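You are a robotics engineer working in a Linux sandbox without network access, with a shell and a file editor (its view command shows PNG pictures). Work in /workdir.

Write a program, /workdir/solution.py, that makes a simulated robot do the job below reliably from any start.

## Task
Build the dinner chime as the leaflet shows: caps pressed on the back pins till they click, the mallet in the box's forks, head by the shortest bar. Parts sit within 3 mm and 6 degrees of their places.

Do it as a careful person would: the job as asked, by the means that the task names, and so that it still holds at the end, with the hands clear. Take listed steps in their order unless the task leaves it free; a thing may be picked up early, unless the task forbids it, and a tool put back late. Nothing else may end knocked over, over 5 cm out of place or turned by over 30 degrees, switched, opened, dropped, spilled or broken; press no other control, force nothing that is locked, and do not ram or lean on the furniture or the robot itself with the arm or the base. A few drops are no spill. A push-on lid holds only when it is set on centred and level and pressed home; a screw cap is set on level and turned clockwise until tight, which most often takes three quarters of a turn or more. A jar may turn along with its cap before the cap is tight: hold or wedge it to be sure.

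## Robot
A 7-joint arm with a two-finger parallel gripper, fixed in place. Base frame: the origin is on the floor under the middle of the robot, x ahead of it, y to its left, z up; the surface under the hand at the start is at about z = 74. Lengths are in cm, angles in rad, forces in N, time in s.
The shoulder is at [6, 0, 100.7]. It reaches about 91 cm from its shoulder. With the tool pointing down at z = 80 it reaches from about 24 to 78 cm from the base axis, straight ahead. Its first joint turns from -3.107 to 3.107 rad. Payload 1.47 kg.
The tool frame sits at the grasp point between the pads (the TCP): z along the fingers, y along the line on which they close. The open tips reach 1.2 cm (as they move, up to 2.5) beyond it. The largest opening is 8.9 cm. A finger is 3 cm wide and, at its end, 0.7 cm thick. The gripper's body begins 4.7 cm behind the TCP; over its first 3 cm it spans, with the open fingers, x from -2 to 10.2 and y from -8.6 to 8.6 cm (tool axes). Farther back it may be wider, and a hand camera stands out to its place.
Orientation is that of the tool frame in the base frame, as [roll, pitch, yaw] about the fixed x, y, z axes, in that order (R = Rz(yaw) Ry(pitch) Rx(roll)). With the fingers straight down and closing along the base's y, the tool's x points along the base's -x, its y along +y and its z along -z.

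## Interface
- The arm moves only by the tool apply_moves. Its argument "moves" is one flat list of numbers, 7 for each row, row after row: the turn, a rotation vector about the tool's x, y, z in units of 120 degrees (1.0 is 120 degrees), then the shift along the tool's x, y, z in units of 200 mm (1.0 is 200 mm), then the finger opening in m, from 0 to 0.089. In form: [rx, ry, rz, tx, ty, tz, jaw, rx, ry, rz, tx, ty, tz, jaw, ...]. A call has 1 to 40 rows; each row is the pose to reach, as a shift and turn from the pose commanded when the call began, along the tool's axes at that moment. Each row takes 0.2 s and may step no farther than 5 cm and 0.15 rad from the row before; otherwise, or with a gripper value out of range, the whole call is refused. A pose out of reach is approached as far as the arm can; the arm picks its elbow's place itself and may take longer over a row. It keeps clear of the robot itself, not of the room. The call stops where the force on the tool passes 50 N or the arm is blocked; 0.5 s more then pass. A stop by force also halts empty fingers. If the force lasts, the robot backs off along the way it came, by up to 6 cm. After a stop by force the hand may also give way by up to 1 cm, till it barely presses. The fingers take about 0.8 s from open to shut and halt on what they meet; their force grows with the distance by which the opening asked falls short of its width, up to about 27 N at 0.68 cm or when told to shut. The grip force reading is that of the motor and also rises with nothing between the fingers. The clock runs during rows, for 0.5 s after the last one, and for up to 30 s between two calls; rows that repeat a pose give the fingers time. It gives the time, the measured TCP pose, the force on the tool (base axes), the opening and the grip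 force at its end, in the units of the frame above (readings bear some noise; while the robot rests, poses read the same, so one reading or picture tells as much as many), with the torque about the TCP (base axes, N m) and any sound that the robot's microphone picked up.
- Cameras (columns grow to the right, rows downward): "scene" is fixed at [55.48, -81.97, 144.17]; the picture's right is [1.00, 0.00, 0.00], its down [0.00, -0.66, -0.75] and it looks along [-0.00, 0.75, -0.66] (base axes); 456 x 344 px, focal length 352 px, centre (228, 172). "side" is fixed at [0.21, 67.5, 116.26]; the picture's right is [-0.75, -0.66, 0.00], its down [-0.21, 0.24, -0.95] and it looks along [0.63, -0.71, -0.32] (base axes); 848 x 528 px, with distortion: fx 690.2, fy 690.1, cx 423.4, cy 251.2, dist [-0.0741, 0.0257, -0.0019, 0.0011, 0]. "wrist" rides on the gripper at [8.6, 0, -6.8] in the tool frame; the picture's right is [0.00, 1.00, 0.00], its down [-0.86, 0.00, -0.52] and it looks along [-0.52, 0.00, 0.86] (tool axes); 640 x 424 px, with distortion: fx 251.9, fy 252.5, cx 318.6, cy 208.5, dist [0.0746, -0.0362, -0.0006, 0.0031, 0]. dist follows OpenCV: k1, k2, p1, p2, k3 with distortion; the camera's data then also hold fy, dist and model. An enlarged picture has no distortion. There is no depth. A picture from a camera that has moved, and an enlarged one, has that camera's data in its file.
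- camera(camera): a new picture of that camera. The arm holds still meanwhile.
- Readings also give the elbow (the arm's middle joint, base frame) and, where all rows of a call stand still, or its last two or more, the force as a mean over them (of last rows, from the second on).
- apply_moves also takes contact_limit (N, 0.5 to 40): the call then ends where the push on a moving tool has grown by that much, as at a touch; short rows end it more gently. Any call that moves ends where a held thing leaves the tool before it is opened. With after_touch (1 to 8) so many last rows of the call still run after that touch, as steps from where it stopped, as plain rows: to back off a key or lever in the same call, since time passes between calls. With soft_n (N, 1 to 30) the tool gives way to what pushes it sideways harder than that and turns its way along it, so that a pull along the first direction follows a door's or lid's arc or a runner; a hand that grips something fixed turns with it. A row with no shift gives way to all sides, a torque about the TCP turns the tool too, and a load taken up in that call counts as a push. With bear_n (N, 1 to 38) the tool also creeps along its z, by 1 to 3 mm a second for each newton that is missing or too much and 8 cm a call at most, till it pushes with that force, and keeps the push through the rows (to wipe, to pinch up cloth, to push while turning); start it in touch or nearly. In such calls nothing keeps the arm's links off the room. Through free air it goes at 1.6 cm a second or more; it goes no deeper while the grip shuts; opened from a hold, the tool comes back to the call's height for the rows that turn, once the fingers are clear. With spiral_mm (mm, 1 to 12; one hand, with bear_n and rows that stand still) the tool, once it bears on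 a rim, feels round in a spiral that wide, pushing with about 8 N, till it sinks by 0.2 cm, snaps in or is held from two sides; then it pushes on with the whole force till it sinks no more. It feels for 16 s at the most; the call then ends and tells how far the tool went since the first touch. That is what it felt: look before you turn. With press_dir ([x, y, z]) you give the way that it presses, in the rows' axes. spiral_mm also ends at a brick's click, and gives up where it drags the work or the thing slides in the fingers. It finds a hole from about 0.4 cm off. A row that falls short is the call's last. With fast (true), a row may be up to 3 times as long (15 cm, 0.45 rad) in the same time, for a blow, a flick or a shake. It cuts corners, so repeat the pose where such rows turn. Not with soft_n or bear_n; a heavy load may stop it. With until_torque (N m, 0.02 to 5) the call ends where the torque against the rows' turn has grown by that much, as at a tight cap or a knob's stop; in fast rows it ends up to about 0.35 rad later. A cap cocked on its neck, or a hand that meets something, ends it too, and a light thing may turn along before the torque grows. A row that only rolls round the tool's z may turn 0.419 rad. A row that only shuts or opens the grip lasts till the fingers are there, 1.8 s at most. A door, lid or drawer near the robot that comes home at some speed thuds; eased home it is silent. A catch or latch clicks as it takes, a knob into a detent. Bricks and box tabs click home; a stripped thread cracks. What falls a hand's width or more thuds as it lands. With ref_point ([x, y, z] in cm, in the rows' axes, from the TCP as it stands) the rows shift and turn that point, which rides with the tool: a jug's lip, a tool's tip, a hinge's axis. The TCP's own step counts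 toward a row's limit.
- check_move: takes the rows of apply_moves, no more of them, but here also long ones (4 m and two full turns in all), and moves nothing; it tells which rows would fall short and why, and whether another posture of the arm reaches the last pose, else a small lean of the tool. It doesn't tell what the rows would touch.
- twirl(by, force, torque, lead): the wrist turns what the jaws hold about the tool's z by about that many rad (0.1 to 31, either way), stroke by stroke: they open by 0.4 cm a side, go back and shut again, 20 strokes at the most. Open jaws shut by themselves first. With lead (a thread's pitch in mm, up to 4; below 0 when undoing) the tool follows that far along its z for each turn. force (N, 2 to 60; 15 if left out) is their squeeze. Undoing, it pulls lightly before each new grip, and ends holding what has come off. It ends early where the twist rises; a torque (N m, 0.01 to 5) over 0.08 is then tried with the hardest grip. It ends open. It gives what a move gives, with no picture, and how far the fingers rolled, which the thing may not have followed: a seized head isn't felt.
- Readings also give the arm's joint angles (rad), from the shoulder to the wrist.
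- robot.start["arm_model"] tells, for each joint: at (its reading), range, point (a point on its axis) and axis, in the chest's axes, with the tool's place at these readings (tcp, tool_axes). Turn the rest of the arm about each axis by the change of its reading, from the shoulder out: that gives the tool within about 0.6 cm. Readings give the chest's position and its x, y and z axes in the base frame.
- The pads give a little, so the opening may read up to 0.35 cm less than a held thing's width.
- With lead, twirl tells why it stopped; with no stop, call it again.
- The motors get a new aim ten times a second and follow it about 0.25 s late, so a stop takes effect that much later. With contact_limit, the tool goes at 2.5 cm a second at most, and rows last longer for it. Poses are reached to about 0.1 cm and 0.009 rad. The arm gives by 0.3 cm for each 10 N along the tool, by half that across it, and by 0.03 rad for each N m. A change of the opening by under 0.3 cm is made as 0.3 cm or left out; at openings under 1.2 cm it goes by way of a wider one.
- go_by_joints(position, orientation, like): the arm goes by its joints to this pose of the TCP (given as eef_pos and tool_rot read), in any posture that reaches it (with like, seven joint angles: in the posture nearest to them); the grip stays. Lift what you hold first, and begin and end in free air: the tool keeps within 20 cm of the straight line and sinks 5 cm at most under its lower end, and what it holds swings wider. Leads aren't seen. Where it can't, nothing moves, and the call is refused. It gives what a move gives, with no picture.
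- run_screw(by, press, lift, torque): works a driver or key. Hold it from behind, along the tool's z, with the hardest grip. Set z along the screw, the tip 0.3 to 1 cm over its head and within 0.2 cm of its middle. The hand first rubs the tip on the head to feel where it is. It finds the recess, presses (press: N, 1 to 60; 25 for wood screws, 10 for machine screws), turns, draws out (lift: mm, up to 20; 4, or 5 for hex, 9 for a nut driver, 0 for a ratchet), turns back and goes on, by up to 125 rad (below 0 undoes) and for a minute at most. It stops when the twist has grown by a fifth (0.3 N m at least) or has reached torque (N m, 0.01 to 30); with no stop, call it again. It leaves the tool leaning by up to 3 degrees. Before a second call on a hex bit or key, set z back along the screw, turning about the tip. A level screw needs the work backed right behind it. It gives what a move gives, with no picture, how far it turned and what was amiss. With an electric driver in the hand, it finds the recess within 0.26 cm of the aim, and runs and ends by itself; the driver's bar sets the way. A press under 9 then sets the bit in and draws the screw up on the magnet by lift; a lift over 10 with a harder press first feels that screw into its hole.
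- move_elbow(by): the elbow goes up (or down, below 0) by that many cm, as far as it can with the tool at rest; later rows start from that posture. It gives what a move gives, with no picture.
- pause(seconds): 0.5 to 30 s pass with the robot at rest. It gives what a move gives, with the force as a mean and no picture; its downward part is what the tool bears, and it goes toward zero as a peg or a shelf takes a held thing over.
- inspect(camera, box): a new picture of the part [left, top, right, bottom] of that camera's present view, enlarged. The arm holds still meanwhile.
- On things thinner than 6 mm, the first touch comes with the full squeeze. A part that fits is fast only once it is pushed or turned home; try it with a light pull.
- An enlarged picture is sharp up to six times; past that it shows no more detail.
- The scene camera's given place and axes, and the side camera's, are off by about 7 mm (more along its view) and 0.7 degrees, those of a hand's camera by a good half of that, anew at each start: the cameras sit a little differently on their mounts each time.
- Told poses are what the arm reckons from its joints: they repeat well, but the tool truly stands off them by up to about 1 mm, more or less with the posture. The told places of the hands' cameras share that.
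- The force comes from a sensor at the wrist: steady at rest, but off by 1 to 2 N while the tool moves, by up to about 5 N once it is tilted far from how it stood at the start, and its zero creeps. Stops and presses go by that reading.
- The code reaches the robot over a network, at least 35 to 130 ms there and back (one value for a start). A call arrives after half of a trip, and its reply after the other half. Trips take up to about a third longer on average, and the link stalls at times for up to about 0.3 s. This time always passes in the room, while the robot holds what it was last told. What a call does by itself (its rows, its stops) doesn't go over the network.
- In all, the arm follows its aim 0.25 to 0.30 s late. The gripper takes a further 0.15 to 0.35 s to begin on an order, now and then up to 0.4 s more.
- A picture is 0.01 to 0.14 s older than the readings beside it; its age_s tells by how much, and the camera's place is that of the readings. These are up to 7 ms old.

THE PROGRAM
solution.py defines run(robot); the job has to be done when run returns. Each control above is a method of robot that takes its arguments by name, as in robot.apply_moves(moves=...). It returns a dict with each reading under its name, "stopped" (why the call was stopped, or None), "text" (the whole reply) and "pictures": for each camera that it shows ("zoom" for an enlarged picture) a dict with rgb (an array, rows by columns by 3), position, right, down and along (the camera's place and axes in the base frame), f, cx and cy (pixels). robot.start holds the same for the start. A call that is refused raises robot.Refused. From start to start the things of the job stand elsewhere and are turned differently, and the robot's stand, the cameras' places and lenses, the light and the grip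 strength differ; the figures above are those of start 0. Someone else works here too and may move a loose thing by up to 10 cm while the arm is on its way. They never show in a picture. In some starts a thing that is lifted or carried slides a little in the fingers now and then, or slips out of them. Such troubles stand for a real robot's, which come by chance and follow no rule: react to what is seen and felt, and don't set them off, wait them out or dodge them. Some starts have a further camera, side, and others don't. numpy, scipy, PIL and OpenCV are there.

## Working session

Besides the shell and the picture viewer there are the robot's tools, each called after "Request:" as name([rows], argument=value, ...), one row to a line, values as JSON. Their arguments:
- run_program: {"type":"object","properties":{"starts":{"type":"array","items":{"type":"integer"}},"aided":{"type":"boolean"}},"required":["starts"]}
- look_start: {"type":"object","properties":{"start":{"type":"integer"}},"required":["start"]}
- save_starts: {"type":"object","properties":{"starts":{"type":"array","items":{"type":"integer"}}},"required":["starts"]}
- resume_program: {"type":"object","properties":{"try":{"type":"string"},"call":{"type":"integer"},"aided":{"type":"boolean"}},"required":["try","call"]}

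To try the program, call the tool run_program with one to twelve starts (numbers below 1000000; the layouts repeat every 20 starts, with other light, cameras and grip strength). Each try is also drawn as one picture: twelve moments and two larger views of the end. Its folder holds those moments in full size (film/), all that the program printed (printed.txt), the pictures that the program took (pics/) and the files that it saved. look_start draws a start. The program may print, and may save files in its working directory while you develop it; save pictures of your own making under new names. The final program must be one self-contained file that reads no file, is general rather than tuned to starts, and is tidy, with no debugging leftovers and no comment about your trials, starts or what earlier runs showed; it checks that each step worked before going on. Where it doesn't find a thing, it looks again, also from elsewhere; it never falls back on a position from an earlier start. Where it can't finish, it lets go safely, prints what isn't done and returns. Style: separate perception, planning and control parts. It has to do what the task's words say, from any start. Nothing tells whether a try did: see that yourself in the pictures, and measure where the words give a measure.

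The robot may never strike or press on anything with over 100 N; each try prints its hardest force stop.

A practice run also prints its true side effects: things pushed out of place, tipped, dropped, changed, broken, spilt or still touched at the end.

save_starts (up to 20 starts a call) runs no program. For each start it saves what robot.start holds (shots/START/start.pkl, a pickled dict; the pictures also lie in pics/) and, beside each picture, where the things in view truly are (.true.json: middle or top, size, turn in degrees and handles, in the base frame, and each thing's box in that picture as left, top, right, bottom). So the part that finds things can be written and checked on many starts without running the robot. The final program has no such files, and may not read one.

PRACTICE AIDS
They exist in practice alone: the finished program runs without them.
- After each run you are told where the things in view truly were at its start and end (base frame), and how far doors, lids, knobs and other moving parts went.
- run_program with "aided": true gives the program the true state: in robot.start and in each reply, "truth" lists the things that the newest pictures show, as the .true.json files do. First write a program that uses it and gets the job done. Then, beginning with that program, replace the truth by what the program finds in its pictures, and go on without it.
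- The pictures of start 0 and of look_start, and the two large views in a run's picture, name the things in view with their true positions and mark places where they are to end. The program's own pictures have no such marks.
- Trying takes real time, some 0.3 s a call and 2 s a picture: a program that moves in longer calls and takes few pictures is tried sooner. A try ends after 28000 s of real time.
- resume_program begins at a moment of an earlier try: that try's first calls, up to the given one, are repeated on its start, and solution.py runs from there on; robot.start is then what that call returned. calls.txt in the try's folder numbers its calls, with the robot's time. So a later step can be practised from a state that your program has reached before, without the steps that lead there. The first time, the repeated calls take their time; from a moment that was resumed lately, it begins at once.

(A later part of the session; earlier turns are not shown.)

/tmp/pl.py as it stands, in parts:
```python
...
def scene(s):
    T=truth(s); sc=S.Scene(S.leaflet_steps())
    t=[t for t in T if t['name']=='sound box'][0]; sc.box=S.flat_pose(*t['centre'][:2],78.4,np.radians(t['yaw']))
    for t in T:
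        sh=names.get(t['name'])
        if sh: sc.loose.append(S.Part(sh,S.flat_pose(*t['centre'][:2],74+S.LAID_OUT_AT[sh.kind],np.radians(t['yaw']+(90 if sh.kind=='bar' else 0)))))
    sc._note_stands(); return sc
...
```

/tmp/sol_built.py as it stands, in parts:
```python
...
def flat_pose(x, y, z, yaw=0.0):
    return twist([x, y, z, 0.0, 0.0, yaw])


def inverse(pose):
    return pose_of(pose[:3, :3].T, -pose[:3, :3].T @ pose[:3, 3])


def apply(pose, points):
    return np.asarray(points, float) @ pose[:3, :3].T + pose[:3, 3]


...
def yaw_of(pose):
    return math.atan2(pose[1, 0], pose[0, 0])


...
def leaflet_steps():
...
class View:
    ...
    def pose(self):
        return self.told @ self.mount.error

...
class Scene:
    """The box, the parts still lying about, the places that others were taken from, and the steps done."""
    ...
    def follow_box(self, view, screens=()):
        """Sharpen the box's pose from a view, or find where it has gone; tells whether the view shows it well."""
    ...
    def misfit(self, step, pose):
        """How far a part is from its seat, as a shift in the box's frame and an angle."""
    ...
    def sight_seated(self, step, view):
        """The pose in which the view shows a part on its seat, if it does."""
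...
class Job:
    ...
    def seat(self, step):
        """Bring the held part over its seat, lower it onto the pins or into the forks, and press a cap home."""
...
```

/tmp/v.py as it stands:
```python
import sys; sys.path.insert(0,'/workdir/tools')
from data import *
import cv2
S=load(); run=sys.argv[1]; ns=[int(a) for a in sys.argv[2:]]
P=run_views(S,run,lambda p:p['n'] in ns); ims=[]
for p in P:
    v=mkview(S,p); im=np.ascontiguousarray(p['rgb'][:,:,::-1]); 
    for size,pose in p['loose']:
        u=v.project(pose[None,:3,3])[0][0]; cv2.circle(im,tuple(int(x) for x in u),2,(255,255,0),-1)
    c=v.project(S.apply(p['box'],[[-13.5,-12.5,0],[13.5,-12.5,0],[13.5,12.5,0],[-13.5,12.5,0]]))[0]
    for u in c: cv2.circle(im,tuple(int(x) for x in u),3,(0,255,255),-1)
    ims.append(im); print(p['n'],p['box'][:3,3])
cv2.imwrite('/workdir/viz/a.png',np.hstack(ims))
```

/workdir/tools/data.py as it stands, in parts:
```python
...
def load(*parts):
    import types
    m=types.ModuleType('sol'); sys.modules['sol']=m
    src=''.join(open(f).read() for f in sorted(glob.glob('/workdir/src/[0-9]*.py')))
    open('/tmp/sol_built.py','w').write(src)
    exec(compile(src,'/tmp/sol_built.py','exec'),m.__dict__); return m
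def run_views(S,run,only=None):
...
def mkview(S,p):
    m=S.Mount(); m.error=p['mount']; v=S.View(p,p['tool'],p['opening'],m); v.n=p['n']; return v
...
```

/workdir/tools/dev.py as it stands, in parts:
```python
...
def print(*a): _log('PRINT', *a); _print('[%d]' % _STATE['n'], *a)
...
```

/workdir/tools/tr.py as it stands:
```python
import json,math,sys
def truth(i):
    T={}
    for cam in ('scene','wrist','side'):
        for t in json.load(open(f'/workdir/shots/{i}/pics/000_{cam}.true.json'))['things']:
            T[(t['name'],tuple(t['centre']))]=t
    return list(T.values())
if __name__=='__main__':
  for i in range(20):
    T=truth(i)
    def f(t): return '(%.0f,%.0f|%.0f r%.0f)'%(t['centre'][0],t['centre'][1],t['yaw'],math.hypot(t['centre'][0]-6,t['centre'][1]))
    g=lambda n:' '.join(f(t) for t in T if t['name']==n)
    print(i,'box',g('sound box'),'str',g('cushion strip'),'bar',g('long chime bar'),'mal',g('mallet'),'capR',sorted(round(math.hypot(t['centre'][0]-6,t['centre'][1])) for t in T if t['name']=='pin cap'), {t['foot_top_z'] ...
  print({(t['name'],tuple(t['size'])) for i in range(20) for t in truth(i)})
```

Request:
run_program(starts=[132,133,134,136,137,138,139,141,146,155,159,160], aided=true)

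```text
start 132: the program ran to its end; ended at 406 s after 249 calls; force stops 0; side effects: none; picture: runs/024_start132/film.png
truly, at the start (base frame, cm): sound box middle [61.8, -11.2, 77.5], turned -106.0 degrees; cushion strip middle [61.1, -30.7, 74.5], turned 177.0 degrees; cushion strip middle [72.2, -53.7, 74.5], turned 179.0 degrees; longest chime bar middle [60.4, 20.3, 75.7], turned -121.0 degrees; long chime bar middle [66.1, 30.0, 75.7], turned -121.0 degrees; short chime bar middle [57.5, 15.5, 75.7], turned -121.0 degrees; shortest chime bar middle [63.2, 25.1, 75.7], turned -121.0 degrees; mallet middle [61.5, -45.5, 76.5], turned 4.0 degrees; pin cap middle [38.0, -32.4, 74.8], turned -111.0 degrees; pin cap middle [52.1, -37.1, 74.8], turned -173.0 degrees; pin cap middle [64.8, -38.4, 74.8], turned -65.0 degrees; pin cap middle [81.6, -28.5, 74.8], turned -58.0 degrees; bar rest middle [61.8, 22.7, 74.7], turned -121.0 degrees
truly, at the end (base frame, cm): sound box middle [61.8, -11.2, 77.5], turned -106.0 degrees; cushion strip middle [67.5, -12.9, 78.9], turned -111.0 degrees; cushion strip middle [59.0, -10.5, 78.9], turned -100.0 degrees; longest chime bar middle [65.6, -3.5, 79.7], turned -105.0 degrees; long chime bar middle [64.1, -8.9, 79.7], turned -106.0 degrees; short chime bar middle [62.6, -14.3, 79.7], turned -106.0 degrees; shortest chime bar middle [60.9, -19.7, 79.7], turned -107.0 degrees; mallet middle [51.3, -8.2, 80.3], turned -105.0 degrees; pin cap middle [66.5, -15.4, 81.0], turned -80.0 degrees; pin cap middle [68.5, -10.2, 81.0], turned -142.0 degrees; pin cap middle [70.6, -4.9, 81.0], turned -26.0 degrees; pin cap middle [64.4, -20.7, 81.0], turned -18.0 degrees; bar rest middle [61.8,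 22.7, 74.7], turned -121.0 degrees; leaflet middle [94.4, 0.3, 87.3], turned -92.0 degrees
[249] Not seen in place: shortest bar
t 406 calls 249 done 11

start 133: the program ran to its end; ended at 391 s after 246 calls; force stops 0; side effects: none; picture: runs/024_start133/film.png
truly, at the start (base frame, cm): sound box middle [68.0, -5.6, 77.5], turned -84.0 degrees; cushion strip middle [57.7, -26.6, 74.5], turned -6.0 degrees; cushion strip middle [59.0, -31.8, 74.5], turned 178.0 degrees; longest chime bar middle [61.2, 22.2, 75.7], turned -83.0 degrees; long chime bar middle [59.8, 33.3, 75.7], turned -83.0 degrees; short chime bar middle [61.8, 16.6, 75.7], turned -83.0 degrees; shortest chime bar middle [60.5, 27.7, 75.7], turned -83.0 degrees; mallet middle [59.8, -42.5, 76.5], turned -2.0 degrees; pin cap middle [42.5, -36.3, 74.8], turned -80.0 degrees; pin cap middle [53.5, -37.3, 74.8], turned -51.0 degrees; pin cap middle [77.8, -32.8, 74.8], turned -114.0 degrees; pin cap middle [85.6, -32.0, 74.8], turned 58.0 degrees; bar rest middle [60.8, 24.9, 74.7], turned -83.0 degrees
truly, at the end (base frame, cm): sound box middle [68.0, -5.6, 77.5], turned -84.0 degrees; cushion strip middle [65.1, -5.9, 78.9], turned 102.0 degrees; cushion strip middle [73.9, -5.1, 78.9], turned -90.0 degrees; longest chime bar middle [68.7, 2.9, 79.7], turned -84.0 degrees; long chime bar middle [69.3, -2.6, 79.7], turned -84.0 degrees; short chime bar middle [69.8, -8.2, 79.7], turned -84.0 degrees; shortest chime bar middle [70.4, -13.8, 79.7], turned -84.0 degrees; mallet middle [57.2, -6.6, 80.3], turned -84.0 degrees; pin cap middle [73.9, 3.4, 81.0], turned -31.0 degrees; pin cap middle [73.9, -2.2, 81.0], turned -13.0 degrees; pin cap middle [73.9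, -7.8, 81.0], turned -101.0 degrees; pin cap middle [73.9, -13.5, 81.0], turned 39.0 degrees; leaflet middle [93.1, -0.6, 87.3], turned -91.0 degrees; bar rest middle [60.8, 24.9, 74.7], turned -83.0 degrees; mallet holder middle [59.5, -42.4, 75.6], turned -1.0 degrees
[246] The dinner chime is built.
t 391 calls 246 done 11

start 134: the program ran to its end; ended at 397 s after 245 calls; force stops 0; side effects: none; picture: runs/024_start134/film.png
truly, at the start (base frame, cm): sound box middle [54.2, -46.0, 77.5], turned -136.0 degrees; cushion strip middle [37.2, -29.9, 74.5], turned -123.0 degrees; cushion strip middle [28.1, -53.1, 74.5], turned -17.0 degrees; longest chime bar middle [68.9, -22.0, 75.7], turned -124.0 degrees; long chime bar middle [75.1, -12.6, 75.7], turned -124.0 degrees; short chime bar middle [65.8, -26.6, 75.7], turned -124.0 degrees; shortest chime bar middle [72.0, -17.3, 75.7], turned -124.0 degrees; mallet middle [17.2, -70.3, 76.5], turned -30.0 degrees; pin cap middle [24.2, -61.5, 74.8], turned -124.0 degrees; pin cap middle [37.7, -62.8, 74.8], turned -163.0 degrees; pin cap middle [26.8, -65.0, 74.8], turned -105.0 degrees; pin cap middle [40.9, -71.7, 74.8], turned -103.0 degrees; bar rest middle [70.4, -19.6, 74.7], turned -124.0 degrees
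truly, at the end (base frame, cm): sound box middle [52.1, -40.5, 77.5], turned -134.0 degrees; cushion strip middle [50.1, -38.5, 78.9], turned -128.0 degrees; cushion strip middle [56.4, -44.6, 78.9], turned 40.0 degrees; longest chime bar middle [59.1, -35.5, 79.7], turned -134.0 degrees; long chime bar middle [55.2, -39.6, 79.7], turned -134.0 degrees; short chime bar middle [51.3, -43.6, 79.7], turned -134.0 degrees; shortest chime bar middle [47.5, -47.6, 79.7], turned -134.0 degrees; mallet middle [44.3, -32.9, 80.3], turned -134.0 degrees; pin cap middle [54.3, -46.4, 81.0], turned -105.0 degrees; pin cap middle [62.8, -39.1, 81.0], turned -129.0 degrees; pin cap middle [58.5, -42.7, 81.0], turned -69.0 degrees; pin cap middle [50.0, -50.1, 81.0], turned -82.0 degrees; bar rest middle [70.4, -19.6, 74.7], turned -124.0 degrees; leaflet middle [72.7, -67.7, 87.3], turned -141.0 degrees
[245] The dinner chime is built.
t 397 calls 245 done 11

start 136: the program ran to its end; ended at 376 s after 238 calls; force stops 0; side effects: none; picture: runs/024_start136/film.png
truly, at the start (base frame, cm): sound box middle [58.5, -5.1, 77.5], turned -88.0 degrees; cushion strip middle [59.0, -24.4, 74.5], turned -180.0 degrees; cushion strip middle [57.4, -28.8, 74.5], turned -5.0 degrees; longest chime bar middle [69.4, 24.3, 75.7], turned -71.0 degrees; long chime bar middle [65.7, 34.9, 75.7], turned -71.0 degrees; short chime bar middle [71.2, 19.0, 75.7], turned -71.0 degrees; shortest chime bar middle [67.6, 29.6, 75.7], turned -71.0 degrees; mallet middle [59.9, -45.9, 76.5], turned 10.0 degrees; pin cap middle [47.6, -39.1, 74.8], turned -71.0 degrees; pin cap middle [50.7, -34.4, 74.8], turned -11.0 degrees; pin cap middle [75.2, -31.8, 74.8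], turned -90.0 degrees; pin cap middle [60.6, -40.2, 74.8], turned 24.0 degrees; bar rest middle [68.5, 27.0, 74.7], turned -71.0 degrees
truly, at the end (base frame, cm): sound box middle [58.5, -5.1, 77.5], turned -88.0 degrees; cushion strip middle [64.4, -5.0, 78.9], turned -93.0 degrees; cushion strip middle [55.5, -5.3, 78.9], turned 98.0 degrees; longest chime bar middle [59.7, 3.3, 79.7], turned -88.0 degrees; long chime bar middle [59.9, -2.3, 79.7], turned -88.0 degrees; short chime bar middle [60.2, -7.8, 79.7], turned -88.0 degrees; shortest chime bar middle [60.3, -13.4, 79.7], turned -88.0 degrees; mallet middle [47.6, -5.5, 80.3], turned -88.0 degrees; pin cap middle [64.9, 3.5, 81.0], turned -30.0 degrees; pin cap middle [64.2, -7.7, 81.0], turned 14.0 degrees; pin cap middle [63.9, -13.3, 81.0], turned -77.0 degrees; pin cap middle [64.6, -2.1, 81.0], turned 54.0 degrees; leaflet middle [90.5, -5.1, 87.3], turned -91.0 degrees; bar rest middle [68.5, 26.9, 74.7], turned -71.0 degrees
[238] The dinner chime is built.
t 376 calls 238 done 11

start 137: the program ran to its end; ended at 410 s after 246 calls; force stops 0; side effects: none; picture: runs/024_start137/film.png
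truly, at the start (base frame, cm): sound box middle [65.9, -3.7, 77.5], turned 94.0 degrees; cushion strip middle [61.0, -21.2, 74.5], turned 3.0 degrees; cushion strip middle [65.6, -26.4, 74.5], turned 7.0 degrees; longest chime bar middle [47.3, 24.3, 75.7], turned -123.0 degrees; long chime bar middle [53.5, 33.7, 75.7], turned -123.0 degrees; short chime bar middle [44.3, 19.6, 75.7], turned -123.0 degrees; shortest chime bar middle [50.4, 29.0, 75.7], turned -123.0 degrees; mallet middle [60.7, -42.2, 76.5], turned -33.0 degrees; pin cap middle [52.3, -32.1, 74.8], turned 74.0 degrees; pin cap middle [68.0, -32.1, 74.8], turned -84.0 degrees; pin cap middle [64.5, -33.3, 74.8], turned -88.0 degrees; pin cap middle [78.0, -31.3, 74.8], turned 126.0 degrees; bar rest middle [48.9, 26.6, 74.7], turned -123.0 degrees
truly, at the end (base frame, cm): sound box middle [65.9, -3.7, 77.5], turned 94.0 degrees; cushion strip middle [68.9, -3.5, 78.9], turned 100.0 degrees; cushion strip middle [60.1, -4.2, 78.9], turned 89.0 degrees; longest chime bar middle [65.1, -12.2, 79.7], turned 94.0 degrees; long chime bar middle [64.7, -6.7, 79.7], turned -86.0 degrees; short chime bar middle [64.3, -1.1, 79.7], turned -86.0 degrees; shortest chime bar middle [63.9, 4.5, 79.7], turned -86.0 degrees; mallet middle [76.8, -3.0, 80.3], turned 94.0 degrees; pin cap middle [60.1, -1.3, 81.0], turned 114.0 degrees; pin cap middle [59.8, -12.6, 81.0], turned -72.0 degrees; pin cap middle [60.0, -7.0, 81.0], turned -60.0 degrees; pin cap middle [60.2, 4.3, 81.0], turned 166.0 degrees; leaflet middle [93.7, -8.2, 87.3], turned -87.0 degrees; bar rest middle [48.9, 26.6, 74.7], turned -123.0 degrees; mallet holder middle [60.4, -42.0, 75.6], turned -33.0 degrees
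[246] The dinner chime is built.
t 410 calls 246 done 11

start 138: the program ran to its end; ended at 596 s after 383 calls; force stops 0; side effects: none; picture: runs/024_start138/film.png
truly, at the start (base frame, cm): sound box middle [60.8, -4.6, 77.5], turned -90.0 degrees; cushion strip middle [59.3, -24.5, 74.5], turned -179.0 degrees; cushion strip middle [56.5, -29.2, 74.5], turned -1.0 degrees; longest chime bar middle [49.9, 22.6, 75.7], turned -97.0 degrees; long chime bar middle [51.2, 33.7, 75.7], turned -97.0 degrees; short chime bar middle [49.2, 17.1, 75.7], turned -97.0 degrees; shortest chime bar middle [50.5, 28.2, 75.7], turned -97.0 degrees; mallet middle [60.5, -43.4, 76.5], turned -16.0 degrees; pin cap middle [38.8, -25.7, 74.8], turned -7.0 degrees; pin cap middle [53.6, -33.0, 74.8], turned 175.0 degrees; pin cap middle [72.3, -27.5, 74.8], turned -94.0 degrees; pin cap middle [80.0, -33.8, 74.8], turned -128.0 degrees; bar rest middle [50.2, 25.4, 74.7], turned -97.0 degrees
truly, at the end (base frame, cm): sound box middle [60.9, -4.6, 77.5], turned -90.0 degrees; cushion strip middle [58.0, -4.7, 78.9], turned -84.0 degrees; cushion strip middle [66.8, -4.6, 78.9], turned 84.0 degrees; longest chime bar middle [62.3, 3.8, 79.7], turned -90.0 degrees; long chime bar middle [62.3, -1.8, 79.7], turned -90.0 degrees; short chime bar middle [62.4, -7.4, 79.7], turned -90.0 degrees; shortest chime bar middle [62.4, -13.0, 79.7], turned -90.0 degrees; mallet middle [50.0, -4.5, 80.3], turned -90.0 degrees; pin cap middle [66.5, -7.4, 81.0], turned -110.0 degrees; pin cap middle [67.1, -1.8, 81.0], turned -161.0 degrees; pin cap middle [67.6, 3.8, 81.0], turned -67.0 degrees; pin cap middle [65.9, -13.0, 81.0], turned 144.0 degrees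; bar rest middle [50.2, 25.4, 74.7], turned -97.0 degrees; leaflet middle [91.4, -7.1, 87.3], turned -88.0 degrees
[182] cap of the short bar: a cap slipped out of the fingers
[261] cap of the shortest bar: a cap slipped out of the fingers
[383] The dinner chime is built.
t 596 calls 383 done 11

start 139: the program ran to its end; ended at 418 s after 267 calls; force stops 0; side effects: none; picture: runs/024_start139/film.png
truly, at the start (base frame, cm): sound box middle [50.8, -42.8, 77.5], turned -137.0 degrees; cushion strip middle [36.7, -61.2, 74.5], turned 136.0 degrees; cushion strip middle [31.9, -63.2, 74.5], turned -42.0 degrees; longest chime bar middle [64.6, -19.3, 75.7], turned -159.0 degrees; long chime bar middle [75.1, -15.4, 75.7], turned -159.0 degrees; short chime bar middle [59.4, -21.3, 75.7], turned -159.0 degrees; shortest chime bar middle [69.9, -17.4, 75.7], turned -159.0 degrees; mallet middle [27.5, -75.2, 76.5], turned -40.0 degrees; pin cap middle [8.9, -58.2, 74.8], turned 170.0 degrees; pin cap middle [20.9, -63.3, 74.8], turned 71.0 degrees; pin cap middle [30.5, -69.4, 74.8], turned -100.0 degrees; pin cap middle [35.5, -73.7, 74.8], turned -155.0 degrees; mallet holder middle [27.3, -75.0, 75.6], turned -40.0 degrees
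truly, at the end (base frame, cm): sound box middle [50.8, -42.8, 77.5], turned -137.0 degrees; cushion strip middle [48.8, -40.7, 78.9], turned -131.0 degrees; cushion strip middle [54.9, -47.1, 78.9], turned 37.0 degrees; longest chime bar middle [58.0, -38.1, 79.7], turned -137.0 degrees; long chime bar middle [53.9, -42.0, 79.7], turned -137.0 degrees; short chime bar middle [49.8, -45.7, 79.7], turned -137.0 degrees; shortest chime bar middle [45.7, -49.6, 79.7], turned -137.0 degrees; mallet middle [43.3, -34.8, 80.3], turned -137.0 degrees; pin cap middle [57.1, -45.4, 81.0], turned -141.0 degrees; pin cap middle [61.5, -42.0, 81.0], turned 106.0 degrees; pin cap middle [52.6, -48.8, 81.0], turned -73.0 degrees; pin cap middle [48.2, -52.3, 81.0], turned -141.0 degrees; bar rest middle [67.3, -18.3, 74.7], turned -159.0 degrees; leaflet middle [71.8, -68.5, 87.3], turned -134.0 degrees
[267] The dinner chime is built.
t 418 calls 267 done 11

start 141: the program ran to its end; ended at 396 s after 242 calls; force stops 0; side effects: none; picture: runs/024_start141/film.png
truly, at the start (base frame, cm): sound box middle [65.8, -4.9, 77.5], turned -85.0 degrees; cushion strip middle [40.4, -21.3, 74.5], turned -28.0 degrees; cushion strip middle [68.4, -25.7, 74.5], turned -15.0 degrees; longest chime bar middle [70.1, 24.4, 75.7], turned -84.0 degrees; long chime bar middle [68.8, 35.5, 75.7], turned -84.0 degrees; short chime bar middle [70.7, 18.8, 75.7], turned -84.0 degrees; shortest chime bar middle [69.5, 29.9, 75.7], turned -84.0 degrees; mallet middle [69.2, -45.4, 76.5], turned -27.0 degrees; pin cap middle [40.0, -29.7, 74.8], turned -94.0 degrees; pin cap middle [53.9, -29.6, 74.8], turned 92.0 degrees; pin cap middle [56.4, -34.7, 74.8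], turned -73.0 degrees; pin cap middle [76.3, -36.0, 74.8], turned -83.0 degrees
truly, at the end (base frame, cm): sound box middle [65.8, -4.9, 77.5], turned -85.0 degrees; cushion strip middle [71.8, -4.3, 78.9], turned -90.0 degrees; cushion strip middle [63.0, -5.1, 78.9], turned -79.0 degrees; longest chime bar middle [66.7, 3.7, 79.7], turned -85.0 degrees; long chime bar middle [67.1, -2.0, 79.7], turned -85.0 degrees; short chime bar middle [67.6, -7.4, 79.7], turned -85.0 degrees; shortest chime bar middle [68.1, -13.1, 79.7], turned -85.0 degrees; mallet middle [55.0, -5.9, 80.3], turned -85.0 degrees; pin cap middle [71.7, -7.1, 81.0], turned -54.0 degrees; pin cap middle [71.8, 4.1, 81.0], turned 133.0 degrees; pin cap middle [71.8, -1.5, 81.0], turned -39.0 degrees; pin cap middle [71.6, -12.8, 81.0], turned -58.0 degrees; leaflet middle [93.1, -5.1, 87.3], turned -83.0 degrees; bar rest middle [69.8, 27.1, 74.7], turned -84.0 degrees
[242] The dinner chime is built.
t 396 calls 242 done 11

start 146: the program ran to its end; ended at 498 s after 300 calls; force stops 0; side effects: none; picture: runs/024_start146/film.png
truly, at the start (base frame, cm): sound box middle [61.7, -8.9, 77.5], turned -88.0 degrees; cushion strip middle [61.6, -25.2, 74.5], turned 0.0 degrees; cushion strip middle [51.3, -30.5, 74.5], turned -7.0 degrees; longest chime bar middle [54.6, 18.7, 75.7], turned -123.0 degrees; long chime bar middle [60.7, 28.0, 75.7], turned -123.0 degrees; short chime bar middle [51.5, 14.0, 75.7], turned -123.0 degrees; shortest chime bar middle [57.7, 23.3, 75.7], turned -123.0 degrees; mallet middle [67.7, -47.5, 76.5], turned -16.0 degrees; pin cap middle [56.1, -41.0, 74.8], turned -108.0 degrees; pin cap middle [57.6, -37.1, 74.8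], turned -30.0 degrees; pin cap middle [71.5, -30.7, 74.8], turned -94.0 degrees; pin cap middle [81.0, -26.5, 74.8], turned -87.0 degrees; bar rest middle [56.1, 21.0, 74.7], turned -123.0 degrees
truly, at the end (base frame, cm): sound box middle [61.7, -8.9, 77.5], turned -88.0 degrees; cushion strip middle [58.8, -9.0, 78.9], turned 97.0 degrees; cushion strip middle [67.6, -8.7, 78.9], turned 86.0 degrees; longest chime bar middle [63.0, -0.4, 79.7], turned -89.0 degrees; long chime bar middle [63.2, -6.0, 79.7], turned -89.0 degrees; short chime bar middle [63.3, -11.6, 79.7], turned -89.0 degrees; shortest chime bar middle [63.5, -17.2, 79.7], turned -89.0 degrees; mallet middle [50.7, -9.1, 80.3], turned -88.0 degrees; pin cap middle [68.2, -0.3, 81.0], turned -75.0 degrees; pin cap middle [67.8, -5.9, 81.0], turned 4.0 degrees; pin cap middle [67.4, -11.5, 81.0], turned -84.0 degrees; pin cap middle [67.0, -17.1, 81.0], turned -70.0 degrees; leaflet middle [89.7, -1.0, 87.3], turned -90.0 degrees; bar rest middle [56.1, 21.0, 74.7], turned -123.0 degrees; mallet holder middle [67.4, -47.3, 75.6], turned -16.0 degrees
[63] longest bar: a bar slipped out of the fingers
[105] long bar: a bar slipped out of the fingers
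[300] The dinner chime is built.
t 498 calls 300 done 11

start 155: the program ran to its end; ended at 427 s after 271 calls; force stops 0; side effects: none; picture: runs/024_start155/film.png
truly, at the start (base frame, cm): sound box middle [60.7, -11.3, 77.5], turned -90.0 degrees; cushion strip middle [57.7, -29.2, 74.5], turned 1.0 degrees; cushion strip middle [41.6, -47.4, 74.5], turned -93.0 degrees; longest chime bar middle [60.9, 13.9, 75.7], turned -69.0 degrees; long chime bar middle [56.8, 24.4, 75.7], turned -69.0 degrees; short chime bar middle [62.9, 8.7, 75.7], turned -69.0 degrees; shortest chime bar middle [58.8, 19.2, 75.7], turned -69.0 degrees; mallet middle [66.1, -53.8, 76.5], turned 17.0 degrees; pin cap middle [53.9, -35.6, 74.8], turned 136.0 degrees; pin cap middle [58.3, -43.3, 74.8], turned -116.0 degrees; pin cap middle [68.3, -35.9, 74.8], turned 128.0 degrees; pin cap middle [60.4, -37.3, 74.8], turned -84.0 degrees
truly, at the end (base frame, cm): sound box middle [60.7, -11.3, 77.5], turned -90.0 degrees; cushion strip middle [66.6, -11.4, 78.9], turned 84.0 degrees; cushion strip middle [57.8, -11.2, 78.9], turned -84.0 degrees; longest chime bar middle [62.3, -2.9, 79.7], turned -91.0 degrees; long chime bar middle [62.3, -8.4, 79.7], turned -91.0 degrees; short chime bar middle [62.2, -14.1, 79.7], turned -90.0 degrees; shortest chime bar middle [62.2, -19.7, 79.7], turned -91.0 degrees; mallet middle [49.8, -11.1, 80.3], turned -91.0 degrees; pin cap middle [66.3, -14.1, 81.0], turned 165.0 degrees; pin cap middle [65.7, -19.7, 81.0], turned -103.0 degrees; pin cap middle [66.9, -8.5, 81.0], turned 160.0 degrees; pin cap middle [67.5, -2.9, 81.0], turned -55.0 degrees; bar rest middle [59.9, 16.6, 74.7], turned -69.0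 degrees; leaflet middle [91.8, 0.8, 87.3], turned -86.0 degrees
[82] long bar: a bar slipped out of the fingers
[271] The dinner chime is built.
t 427 calls 271 done 11

start 159: the program ran to its end; ended at 419 s after 250 calls; force stops 0; side effects: none; picture: runs/024_start159/film.png
truly, at the start (base frame, cm): sound box middle [50.8, -42.8, 77.5], turned -137.0 degrees; cushion strip middle [36.7, -61.2, 74.5], turned 136.0 degrees; cushion strip middle [31.9, -63.2, 74.5], turned -42.0 degrees; longest chime bar middle [64.6, -19.3, 75.7], turned -159.0 degrees; long chime bar middle [75.1, -15.4, 75.7], turned -159.0 degrees; short chime bar middle [59.4, -21.3, 75.7], turned -159.0 degrees; shortest chime bar middle [69.9, -17.4, 75.7], turned -159.0 degrees; mallet middle [27.5, -75.2, 76.5], turned -40.0 degrees; pin cap middle [8.9, -58.2, 74.8], turned 170.0 degrees; pin cap middle [20.9, -63.3, 74.8], turned 71.0 degrees; pin cap middle [30.5, -69.4, 74.8], turned -100.0 degrees; pin cap middle [35.5, -73.7, 74.8], turned -155.0 degrees; bar rest middle [67.3, -18.3, 74.7], turned -159.0 degrees
truly, at the end (base frame, cm): sound box middle [50.8, -42.8, 77.5], turned -137.0 degrees; cushion strip middle [48.8, -40.7, 78.9], turned -131.0 degrees; cushion strip middle [54.9, -47.1, 78.9], turned 38.0 degrees; longest chime bar middle [57.9, -38.2, 79.7], turned -137.0 degrees; long chime bar middle [53.8, -42.0, 79.7], turned -136.0 degrees; short chime bar middle [49.8, -45.8, 79.7], turned -137.0 degrees; shortest chime bar middle [45.7, -49.7, 79.7], turned -137.0 degrees; mallet middle [43.3, -34.8, 80.3], turned -137.0 degrees; pin cap middle [57.1, -45.4, 81.0], turned -145.0 degrees; pin cap middle [61.5, -42.0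, 81.0], turned 106.0 degrees; pin cap middle [52.6, -48.8, 81.0], turned -81.0 degrees; pin cap middle [48.2, -52.3, 81.0], turned -140.0 degrees; bar rest middle [67.3, -18.3, 74.7], turned -159.0 degrees; leaflet middle [71.8, -68.5, 87.3], turned -134.0 degrees
[250] The dinner chime is built.
t 418 calls 250 done 11

start 160: the program ran to its end; ended at 409 s after 253 calls; force stops 0; side effects: none; picture: runs/024_start160/film.png
truly, at the start (base frame, cm): sound box middle [64.3, -3.7, 77.5], turned -90.0 degrees; cushion strip middle [58.9, -26.3, 74.5], turned -1.0 degrees; cushion strip middle [57.3, -30.5, 74.5], turned 2.0 degrees; longest chime bar middle [62.1, 25.1, 75.7], turned -120.0 degrees; long chime bar middle [67.8, 34.8, 75.7], turned -120.0 degrees; short chime bar middle [59.3, 20.3, 75.7], turned -120.0 degrees; shortest chime bar middle [64.9, 29.9, 75.7], turned -120.0 degrees; mallet middle [50.5, -45.8, 76.5], turned 1.0 degrees; pin cap middle [45.4, -39.8, 74.8], turned -58.0 degrees; pin cap middle [52.0, -36.1, 74.8], turned -107.0 degrees; pin cap middle [56.2, -36.5, 74.8], turned -64.0 degrees; pin cap middle [73.5, -44.1, 74.8], turned 99.0 degrees; mallet holder middle [50.2, -45.9, 75.6], turned 1.0 degrees
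truly, at the end (base frame, cm): sound box middle [64.3, -3.7, 77.5], turned -90.0 degrees; cushion strip middle [61.5, -3.7, 78.9], turned 96.0 degrees; cushion strip middle [70.3, -3.7, 78.9], turned 84.0 degrees; longest chime bar middle [65.9, 4.7, 79.7], turned -90.0 degrees; long chime bar middle [65.9, -1.0, 79.7], turned -90.0 degrees; short chime bar middle [65.9, -6.5, 79.7], turned -90.0 degrees; shortest chime bar middle [65.9, -12.1, 79.7], turned -90.0 degrees; mallet middle [53.4, -3.7, 80.3], turned -90.0 degrees; pin cap middle [71.1, 4.7, 81.0], turned -10.0 degrees; pin cap middle [70.5, -0.9, 81.0], turned -72.0 degrees; pin cap middle [70.0, -6.5, 81.0], turned -29.0 degrees; pin cap middle [69.4, -12.1, 81.0], turned 138.0 degrees; bar rest middle [63.5, 27.5, 74.7], turned -120.0 degrees; leaflet middle [94.4, -19.2, 87.3], turned -83.0 degrees
[253] The dinner chime is built.
t 409 calls 253 done 11
```

```bash
cd /workdir && python tools/chk.py 024; grep "sight_seated bar" runs/024_start132/log.txt | cut -c1-150 | tail -8; cat tools/chk.py
```

```text
024_start132 0.09 0.10 0.07 0.09 0.12 0.05 0.06 0.02 0.05 0.03 [-0.05 -0.   -0.02]
024_start133 0.14 0.01 0.11 0.12 0.02 0.01 0.12 0.06 0.02 0.11 [-0.19  0.08 -0.02]
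024_start134 0.03 0.11 0.11 0.12 0.07 0.13 0.02 0.06 0.07 0.04 [-0.13  0.03 -0.02]
024_start136 0.14 0.12 0.06 0.06 0.10 0.05 0.06 0.05 0.05 0.02 [-0.07  0.01 -0.02]
024_start137 0.14 0.09 0.11 0.14 0.13 0.11 0.07 0.11 0.02 0.05 [-0.09 -0.   -0.02]
024_start138 0.02 0.10 0.10 0.10 0.00 0.00 0.04 0.01 0.04 0.09 [-0.13  0.02 -0.02]
024_start139 0.04 0.02 0.07 0.05 0.11 0.06 0.07 0.02 0.04 0.04 [-0.07 -0.05 -0.02]
024_start141 0.12 0.13 0.22 0.08 0.15 0.03 0.08 0.10 0.06 0.06 [-0.05  0.07 -0.02]
024_start146 0.04 0.03 0.07 0.10 0.06 0.09 0.02 0.04 0.05 0.06 [-0.13 -0.08 -0.02]
024_start155 0.07 0.08 0.05 0.14 0.02 0.05 0.04 0.04 0.04 0.05 [-0.17  0.02 -0.02]
024_start159 0.03 0.02 0.09 0.07 0.01 0.05 0.09 0.03 0.05 0.03 [-0.09 -0.05 -0.02]
024_start160 0.09 0.12 0.13 0.15 0.09 0.07 0.09 0.03 0.05 0.03 [-0.07  0.02 -0.02]
[111 191s] sight_seated bar (62.67 -14.21 79.73|-0.0 -0.0 0.1) <-0.00 0.01 0.00|-0.0 -0.0 0.1> sup 1.00 seen 1.00 err 0.26 sd [0.13 0.07 0.16 0.11 0.1
[132 234s] sight_seated bar (61.05 -19.65 79.76|-0.0 -0.0 -1.0) <-0.12 -0.02 -0.00|-0.0 -0.0 -1.0> sup 0.96 seen 1.00 err 0.27 sd [0.17 0.08 0.17 0.11
[245 398s] sight_seated bar (65.78 -3.46 79.70|-0.0 0.0 0.5) <0.10 0.03 -0.00|-0.0 0.0 0.5> sup 0.93 seen 1.00 err 0.56 sd [0.24 0.14 0.19 0.11 0.11 0
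[245 398s] sight_seated bar (64.23 -8.88 79.70|-0.0 -0.0 -0.4) <0.07 0.00 0.00|-0.0 -0.0 -0.4> sup 1.00 seen 1.00 err 0.22 sd [0.22 0.12 0.19 0.11 0.1
[245 398s] sight_seated bar (62.70 -14.28 79.70|-0.0 0.0 0.2) <0.08 -0.02 -0.00|-0.0 0.0 0.2> sup 1.00 seen 1.00 err 0.22 sd [0.21 0.12 0.19 0.11 0.11
[245 398s] sight_seated bar (61.03 -19.68 79.70|0.0 -0.0 -0.8) <-0.06 -0.03 -0.00|0.0 -0.0 -0.8> sup 0.66 seen 0.94 err 0.35 sd [0.21 0.18 0.19 0.11 0
[247 401s] sight_seated bar (60.99 -19.84 79.70|0.0 -0.0 -0.9) <-0.12 -0.19 -0.00|0.0 -0.0 -0.9> sup 0.68 seen 1.00 err 0.45 sd [0.25 0.21 0.2  0.11 0
[249 406s] sight_seated bar (60.99 -19.67 79.73|0.0 -0.0 -0.8) <-0.07 -0.04 -0.00|0.0 -0.0 -0.8> sup 0.65 seen 1.00 err 0.27 sd [0.19 0.14 0.19 0.11 0
"""End state of aided runs: each part's offset from its seat, from the newest truth."""
import sys; sys.path.insert(0,'/workdir/tools')
from data import *
import os
S=load(); np.set_printoptions(precision=2,suppress=True,linewidth=170)
for d in sorted(glob.glob('/workdir/runs/'+sys.argv[1]+'*')):
    P=pickle.load(open(d+'/views.pkl','rb')); T=P[-1]['truth']
    if not T: continue
    b=[t for t in T if t['name']=='sound box']
    if not b: continue
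    b=b[0]; yaw=np.clip(np.degrees(S.yaw_of(P[-1]['box'])),b['yaw']-.5,b['yaw']+.5); B=S.flat_pose(*b['centre'][:2],78.4,np.radians(yaw)); o=[]
    for st in S.leaflet_steps():
        c=[t for t in T if st.shape.kind in t['name'].split()[-1]]
        if not c: o.append('?'); continue
        t=min(c,key=lambda t:np.linalg.norm(np.array(t['centre'])-S.apply(B,st.seat[:3,3])))
        e=S.apply(S.inverse(B),t['centre'])-st.seat[:3,3]
        o.append(str(e) if st.shape.kind=='mallet' else '%.2f'%np.linalg.norm(e)+('t%d'%t['tilt'] if t['tilt']>1 else ''))
    print(os.path.basename(d),' '.join(o))
```

```bash
cd /workdir && python /tmp/v.py 024_start132 245 249; for d in runs/02[1-4]_*; do grep "sight_seated mallet" $d/log.txt | awk '{printf "%s %s %s sup %s | ", $11,$12,"",$17}'; echo; done | head -40; cat tools/data.py
```

```text
245 [ 61.96147438 -11.21216228  78.39947672]
249 [ 61.9573138  -11.15985543  78.39933566]
-0.01 0.00|-0.0  sup seen | 0.02 0.00|-0.0  sup seen | 
-0.03 0.00|-0.0  sup seen | 0.02 0.00|-0.0  sup seen | 
0.01 0.00|-0.0  sup seen | 0.06 0.00|0.0  sup seen | 
0.04 0.00|0.0  sup seen | -0.07 0.00|0.0  sup seen | 
-0.13 0.00|-0.0  sup seen | 0.01 0.00|-0.0  sup seen | 0.08 0.00|0.0  sup seen | 
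0.00 0.00|-0.0  sup seen | -0.06 0.00|0.0  sup seen | 
-0.09 0.00|-0.0  sup seen | -0.04 0.00|-0.0  sup seen | 
-0.01 0.00|-0.0  sup seen | -0.04 0.00|-0.0  sup seen | 0.12 0.00|0.0  sup seen | 
-0.02 0.00|-0.0  sup seen | 0.02 0.00|-0.0  sup seen | 
-0.11 0.00|-0.0  sup seen | -0.04 -0.00|0.0  sup seen | 
-0.23 0.00|-0.0  sup seen | 0.08 0.00|-0.0  sup seen | 0.13 0.00|-0.0  sup seen | 
0.13 0.00|-0.0  sup seen | 0.00 0.00|-0.0  sup seen | 0.10 0.00|0.0  sup seen | 
-0.03 0.00|-0.0  sup seen | 0.01 0.00|-0.0  sup seen | 

0.16 0.00|0.0  sup seen | 0.02 0.00|-0.0  sup seen | 0.04 0.00|0.0  sup seen | 
-0.13 0.00|-0.0  sup seen | 0.02 0.00|-0.0  sup seen | 0.07 0.00|-0.0  sup seen | 
0.01 0.00|-0.0  sup seen | 0.03 0.00|-0.0  sup seen | 
-0.03 0.00|-0.0  sup seen | 0.01 -0.00|0.0  sup seen | 
0.05 0.00|-0.0  sup seen | -0.03 0.00|-0.0  sup seen | 0.07 0.00|0.0  sup seen | 
-0.18 0.00|-0.0  sup seen | 0.00 0.00|-0.0  sup seen | 0.07 0.00|-0.0  sup seen | 
0.01 0.00|-0.0  sup seen | 0.04 0.00|-0.0  sup seen | 
0.04 0.00|-0.0  sup seen | 0.08 0.00|-0.0  sup seen | 
-0.01 0.00|-0.0  sup seen | 0.05 -0.00|-0.0  sup seen | 
-0.02 0.00|-0.0  sup seen | -0.09 0.00|0.0  sup seen | 
-0.00 0.00|0.0  sup seen | -0.02 0.00|0.0  sup seen | 
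0.02 0.00|-0.0  sup seen | 0.08 0.00|-0.0  sup seen | 
-0.02 0.00|-0.0  sup seen | 0.01 0.00|0.0  sup seen | 
-0.11 0.00|-0.0  sup seen | -0.06 0.00|-0.0  sup seen | 
-0.14 0.00|-0.0  sup seen | 0.02 0.00|-0.0  sup seen | 0.06 0.00|-0.0  sup seen | 
-0.49 0.00|-0.0  sup seen | 0.01 0.00|-0.0  sup seen | 0.06 0.00|-0.0  sup seen | 
-0.06 0.00|-0.0  sup seen | 0.07 0.00|-0.0  sup seen | 0.12 -0.00|-0.0  sup seen | 
0.19 0.00|-0.0  sup seen | 0.01 0.00|-0.0  sup seen | 0.04 0.00|-0.0  sup seen | 
import pickle,glob,re,numpy as np,sys
sys.path.insert(0,'/workdir/tools')
from tr import truth
def sets(pat='runs/00[67]*/log.pkl'):
    for f in sorted(glob.glob('/workdir/'+pat)):
        s=int(re.search(r'start(\d+)',f).group(1))
        yield s,pickle.load(open(f,'rb')),truth(s%20)
def load(*parts):
    import types
    m=types.ModuleType('sol'); sys.modules['sol']=m
    src=''.join(open(f).read() for f in sorted(glob.glob('/workdir/src/[0-9]*.py')))
    open('/tmp/sol_built.py','w').write(src)
    exec(compile(src,'/tmp/sol_built.py','exec'),m.__dict__); return m
def run_views(S,run,only=None):
    import cv2
    F=[f for f in sorted(glob.glob(f'/workdir/runs/{run}/pics/*.png'),key=lambda f:int(f.split('/')[-1].split('_')[0])) if not f.split('/')[-1].startswith('000')]
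    P=pickle.load(open(f'/workdir/runs/{run}/views.pkl','rb')); F=F[len(F)-len(P):]; assert len(F)==len(P),(len(F),len(P))
    out=[]
    for p,f in zip(P,F):
        p['zoom']='zoom' in f; p['file']=f
        if only is None or only(p): p['rgb']=cv2.imread(f)[:,:,::-1]; out.append(p)
    return out
def mkview(S,p):
    m=S.Mount(); m.error=p['mount']; v=S.View(p,p['tool'],p['opening'],m); v.n=p['n']; return v
def shape_of(S,size):
    return min([S.STRIP,S.CAP,S.MALLET]+S.BARS,key=lambda s:abs(s.size[0]-size[0])+abs(s.size[1]-size[1]))
```

View /workdir/viz/a.png

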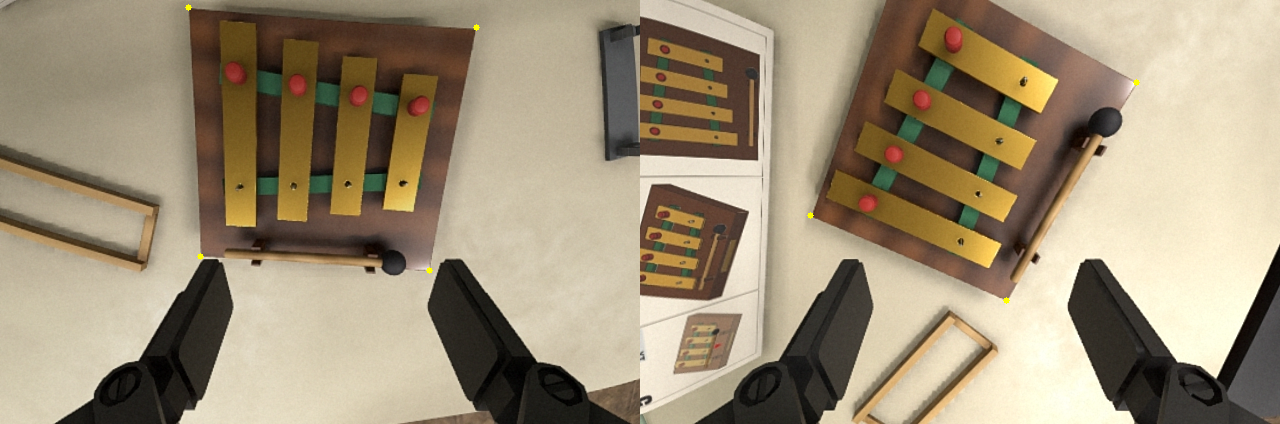

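```bash
cd /workdir && cat > /tmp/mb.py <<'EOF'
import sys; sys.path.insert(0,'/workdir/tools')
from data import *
import os
S=load(); np.set_printoptions(precision=2,suppress=True,linewidth=170)
R=[]
for d in sorted(glob.glob('/workdir/runs/02[134]_*')):
    L=open(d+'/log.txt').read().split('\n')
    ns=[int(l[1:].split()[0]) for l in L if 'sight_seated mallet' in l]
    chk=[int(l[1:].split()[0]) for l in L if '-- check' in l]
    if not ns: continue
    n=max(k for k in ns if k<=chk[-1])
    p=run_views(S,os.path.basename(d),lambda p:p['n']==n)[0]; v=mkview(S,p)
    sc=S.Scene(S.leaflet_steps(),p['table_z'],p['box']); sc.done=list(sc.wanted); sc.follow_box(v)
    st=sc.wanted[-1]; pose=sc.sight_seated(st,v); T=p['truth']
    b=[t for t in T if t['name']=='sound box'][0]; m=[t for t in T if t['name']=='mallet'][0]
    Bt=S.flat_pose(*b['centre'][:2],78.4,S.yaw_of(sc.box))
    e=sc.misfit(st,pose)[0]; t=S.apply(S.inverse(Bt),m['centre'])-st.seat[:3,3]
    dm=sc.box[:3,:3].T@(pose[:3,3]-m['centre']); db=sc.box[:3,:3].T@(sc.box[:3,3]-Bt[:3,3])
    R.append([e[0],t[0],e[0]-t[0],dm[0],db[0]]); print(os.path.basename(d),np.array(R[-1]),'yaw %.1f'%np.degrees(S.yaw_of(sc.box)),b['yaw'],m['size'] if len(R)==1 else '')
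R=np.array(R); print(R.mean(0),R.std(0))
EOF
python /tmp/mb.py; python - <<'EOF'
import json,glob
f=sorted(glob.glob('/workdir/shots/*/pics/*scene.true.json'))[0]
print(f); print([t for t in json.load(open(f))][:12] if isinstance(json.load(open(f)),list) else json.load(open(f)))
EOF
```

```text
021_start120 [ 0.01 -0.01  0.02  0.01 -0.01] yaw -89.6 -89.0 [19.7, 2.7, 2.7]
021_start121 [ 0.02 -0.13  0.15  0.02 -0.13] yaw -84.7 -85.0 
021_start122 [-0.02 -0.23  0.21  0.09 -0.12] yaw -142.6 -143.0 
021_start123 [0.08 0.07 0.01 0.05 0.04] yaw 17.1 17.0 
021_start124 [-0.05 -0.08  0.03  0.06  0.03] yaw -138.8 -139.0 
021_start125 [ 0.04 -0.09  0.13  0.15  0.03] yaw 2.9 3.0 
021_start126 [ 0.09 -0.    0.1  -0.06 -0.15] yaw -88.6 -88.0 
021_start127 [-0.05 -0.11  0.05 -0.02 -0.08] yaw -175.9 -176.0 
021_start128 [ 0.02 -0.1   0.13 -0.03 -0.15] yaw -117.6 -118.0 
021_start129 [0.11 0.09 0.02 0.1  0.08] yaw -87.5 -88.0 
021_start130 [-0.08 -0.29  0.21  0.15 -0.06] yaw -88.1 -89.0 
021_start131 [-0.12 -0.25  0.14  0.16  0.03] yaw -168.8 -169.0 
023_start100 [-0.01 -0.05  0.05  0.03 -0.02] yaw -89.9 -90.0 
023_start102 [ 0.11  0.12 -0.01  0.04  0.05] yaw -144.4 -144.0 
023_start107 [-0.04 -0.09  0.06  0.17  0.11] yaw -177.0 -177.0 
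023_start135 [-0.01 -0.16  0.15  0.04 -0.12] yaw -92.0 -92.0 
024_start132 [-0.01 -0.06  0.05  0.02 -0.03] yaw -105.8 -106.0 
024_start133 [-0.04 -0.19  0.15  0.04 -0.11] yaw -83.8 -84.0 
024_start134 [ 0.01 -0.13  0.13  0.07 -0.06] yaw -133.8 -134.0 
024_start136 [ 0.02 -0.07  0.09  0.21  0.12] yaw -87.7 -88.0 
024_start137 [-0.   -0.09  0.09  0.13  0.04] yaw 94.0 94.0 
024_start138 [-0.02 -0.13  0.11  0.02 -0.09] yaw -90.0 -90.0 
024_start139 [ 0.1  -0.07  0.17  0.07 -0.1 ] yaw -136.7 -137.0 
024_start141 [ 0.1  -0.05  0.15  0.06 -0.09] yaw -84.6 -85.0 
024_start146 [-0.02 -0.15  0.13 -0.04 -0.17] yaw -88.3 -88.0 
024_start155 [-0.01 -0.17  0.15  0.1  -0.06] yaw -90.3 -90.0 
024_start159 [-0.01 -0.09  0.07 -0.02 -0.09] yaw -136.5 -137.0 
024_start160 [-0.01 -0.07  0.06 -0.14 -0.2 ] yaw -89.8 -90.0 
[ 0.01 -0.09  0.1   0.05 -0.05] [0.06 0.09 0.06 0.08 0.09]
/workdir/shots/0/pics/000_scene.true.json
{'time_s': 0.0, 'things': [{'name': 'sound box', 'centre': [64.3, -3.7, 77.5], 'size': [27.0, 25.0, 7.1], 'yaw': -90.0, 'tilt': 0, 'foot_top_z': [74.0, 81.1], 'box': [214, 141, 308, 212]}, {'name': 'cushion strip', 'centre': [58.9, -26.3, 74.5], 'size': [21.0, 1.8, 1.0], 'yaw': -1.0, 'tilt': 0, 'foot_top_z': [74.0, 75.0], 'box': [200, 234, 284, 243]}, {'name': 'cushion strip', 'centre': [57.3, -30.5, 74.5], 'size': [21.0, 1.8, 1.0], 'yaw': 2.0, 'tilt': 0, 'foot_top_z': [74.0, 75.0], 'box': [192, 246, 279, 258]}, {'name': 'longest chime bar', 'centre': [62.1, 25.1, 75.7], 'size': [3.2, 19.0, 0.6], 'yaw': -120.0, 'tilt': 0, 'foot_top_z': [75.4, 76.0], 'box': [222, 112, 272, 132]}, {'name': 'long chime bar', 'centre': [67.8, 34.8, 75.7], 'size': [3.2, 17.0, 0.6], 'yaw': -120.0, 'tilt': 0, 'foot_top_z': [75.4, 76.0], 'box': [239, 100, 283, 116]}, {'name': 'short chime bar', 'centre':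 [59.3, 20.3, 75.7], 'size': [3.2, 15.0, 0.6], 'yaw': -120.0, 'tilt': 0, 'foot_top_z': [75.4, 76.0], 'box': [218, 121, 260, 139]}, {'name': 'shortest chime bar', 'centre': [64.9, 29.9, 75.7], 'size': [3.2, 13.0, 0.6], 'yaw': -120.0, 'tilt': 0, 'foot_top_z': [75.4, 76.0], 'box': [236, 107, 271, 122]}, {'name': 'mallet', 'centre': [50.5, -45.8, 76.5], 'size': [19.7, 2.7, 2.7], 'yaw': 1.0, 'tilt': 0, 'foot_top_z': [75.2, 77.9], 'box': [155, 300, 251, 314]}, {'name': 'pin cap', 'centre': [45.4, -39.8, 74.8], 'size': [1.6, 1.6, 1.6], 'yaw': -58.0, 'tilt': 0, 'foot_top_z': [74.0, 75.6], 'box': [179, 282, 186, 291]}, {'name': 'pin cap', 'centre': [52.0, -36.1, 74.8], 'size': [1.6, 1.6, 1.6], 'yaw': -107.0, 'tilt': 0, 'foot_top_z': [74.0, 75.6], 'box': [209, 267, 216, 276]}, {'name': 'pin cap', 'centre': [56.2, -36.5, 74.8], 'size': [1.6, 1.6, 1.6], 'yaw': -64.0, 'tilt': 0, 'foot_top_z': [74.0, 75.6], 'box': [227, 269, 234, 278]}, {'name': 'pin cap', 'centre': [73.5, -44.1, 74.8], 'size': [1.6, 1.6, 1.6], 'yaw': 99.0, 'tilt': 0, 'foot_top_z': [74.0, 75.6], 'box': [308, 299, 316, 309]}, {'name': 'mallet holder', 'centre': [50.2, -45.9, 75.6], 'size': [14.5, 3.6, 3.2], 'yaw': 1.0, 'tilt': 0, 'foot_top_z': [74.0, 77.2], 'box': [167, 301, 237, 323]}]}
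```

```bash
cd /workdir && ls; ls start0 start0/pics looks 2>/dev/null | head -30; grep -rl -i "place" --include=*.json start0 shots/0 | head; cat start0/pics/000_scene.json | head -c 600
```

```text
build.sh
pics
runs
shots
solution.py
src
start0
tools
viz
start0:
pics

start0/pics:
000_scene.json
000_scene.png
000_side.json
000_side.png
000_wrist.json
000_wrist.png
{"position": [55.48, -81.97, 144.17], "right": [1.0, 0.0003, 0.0], "down": [0.0002, -0.6591, -0.752], "along": [-0.0003, 0.752, -0.6591], "f": 352.2, "cx": 228.0, "cy": 172.0, "age_s": 0.076}
```

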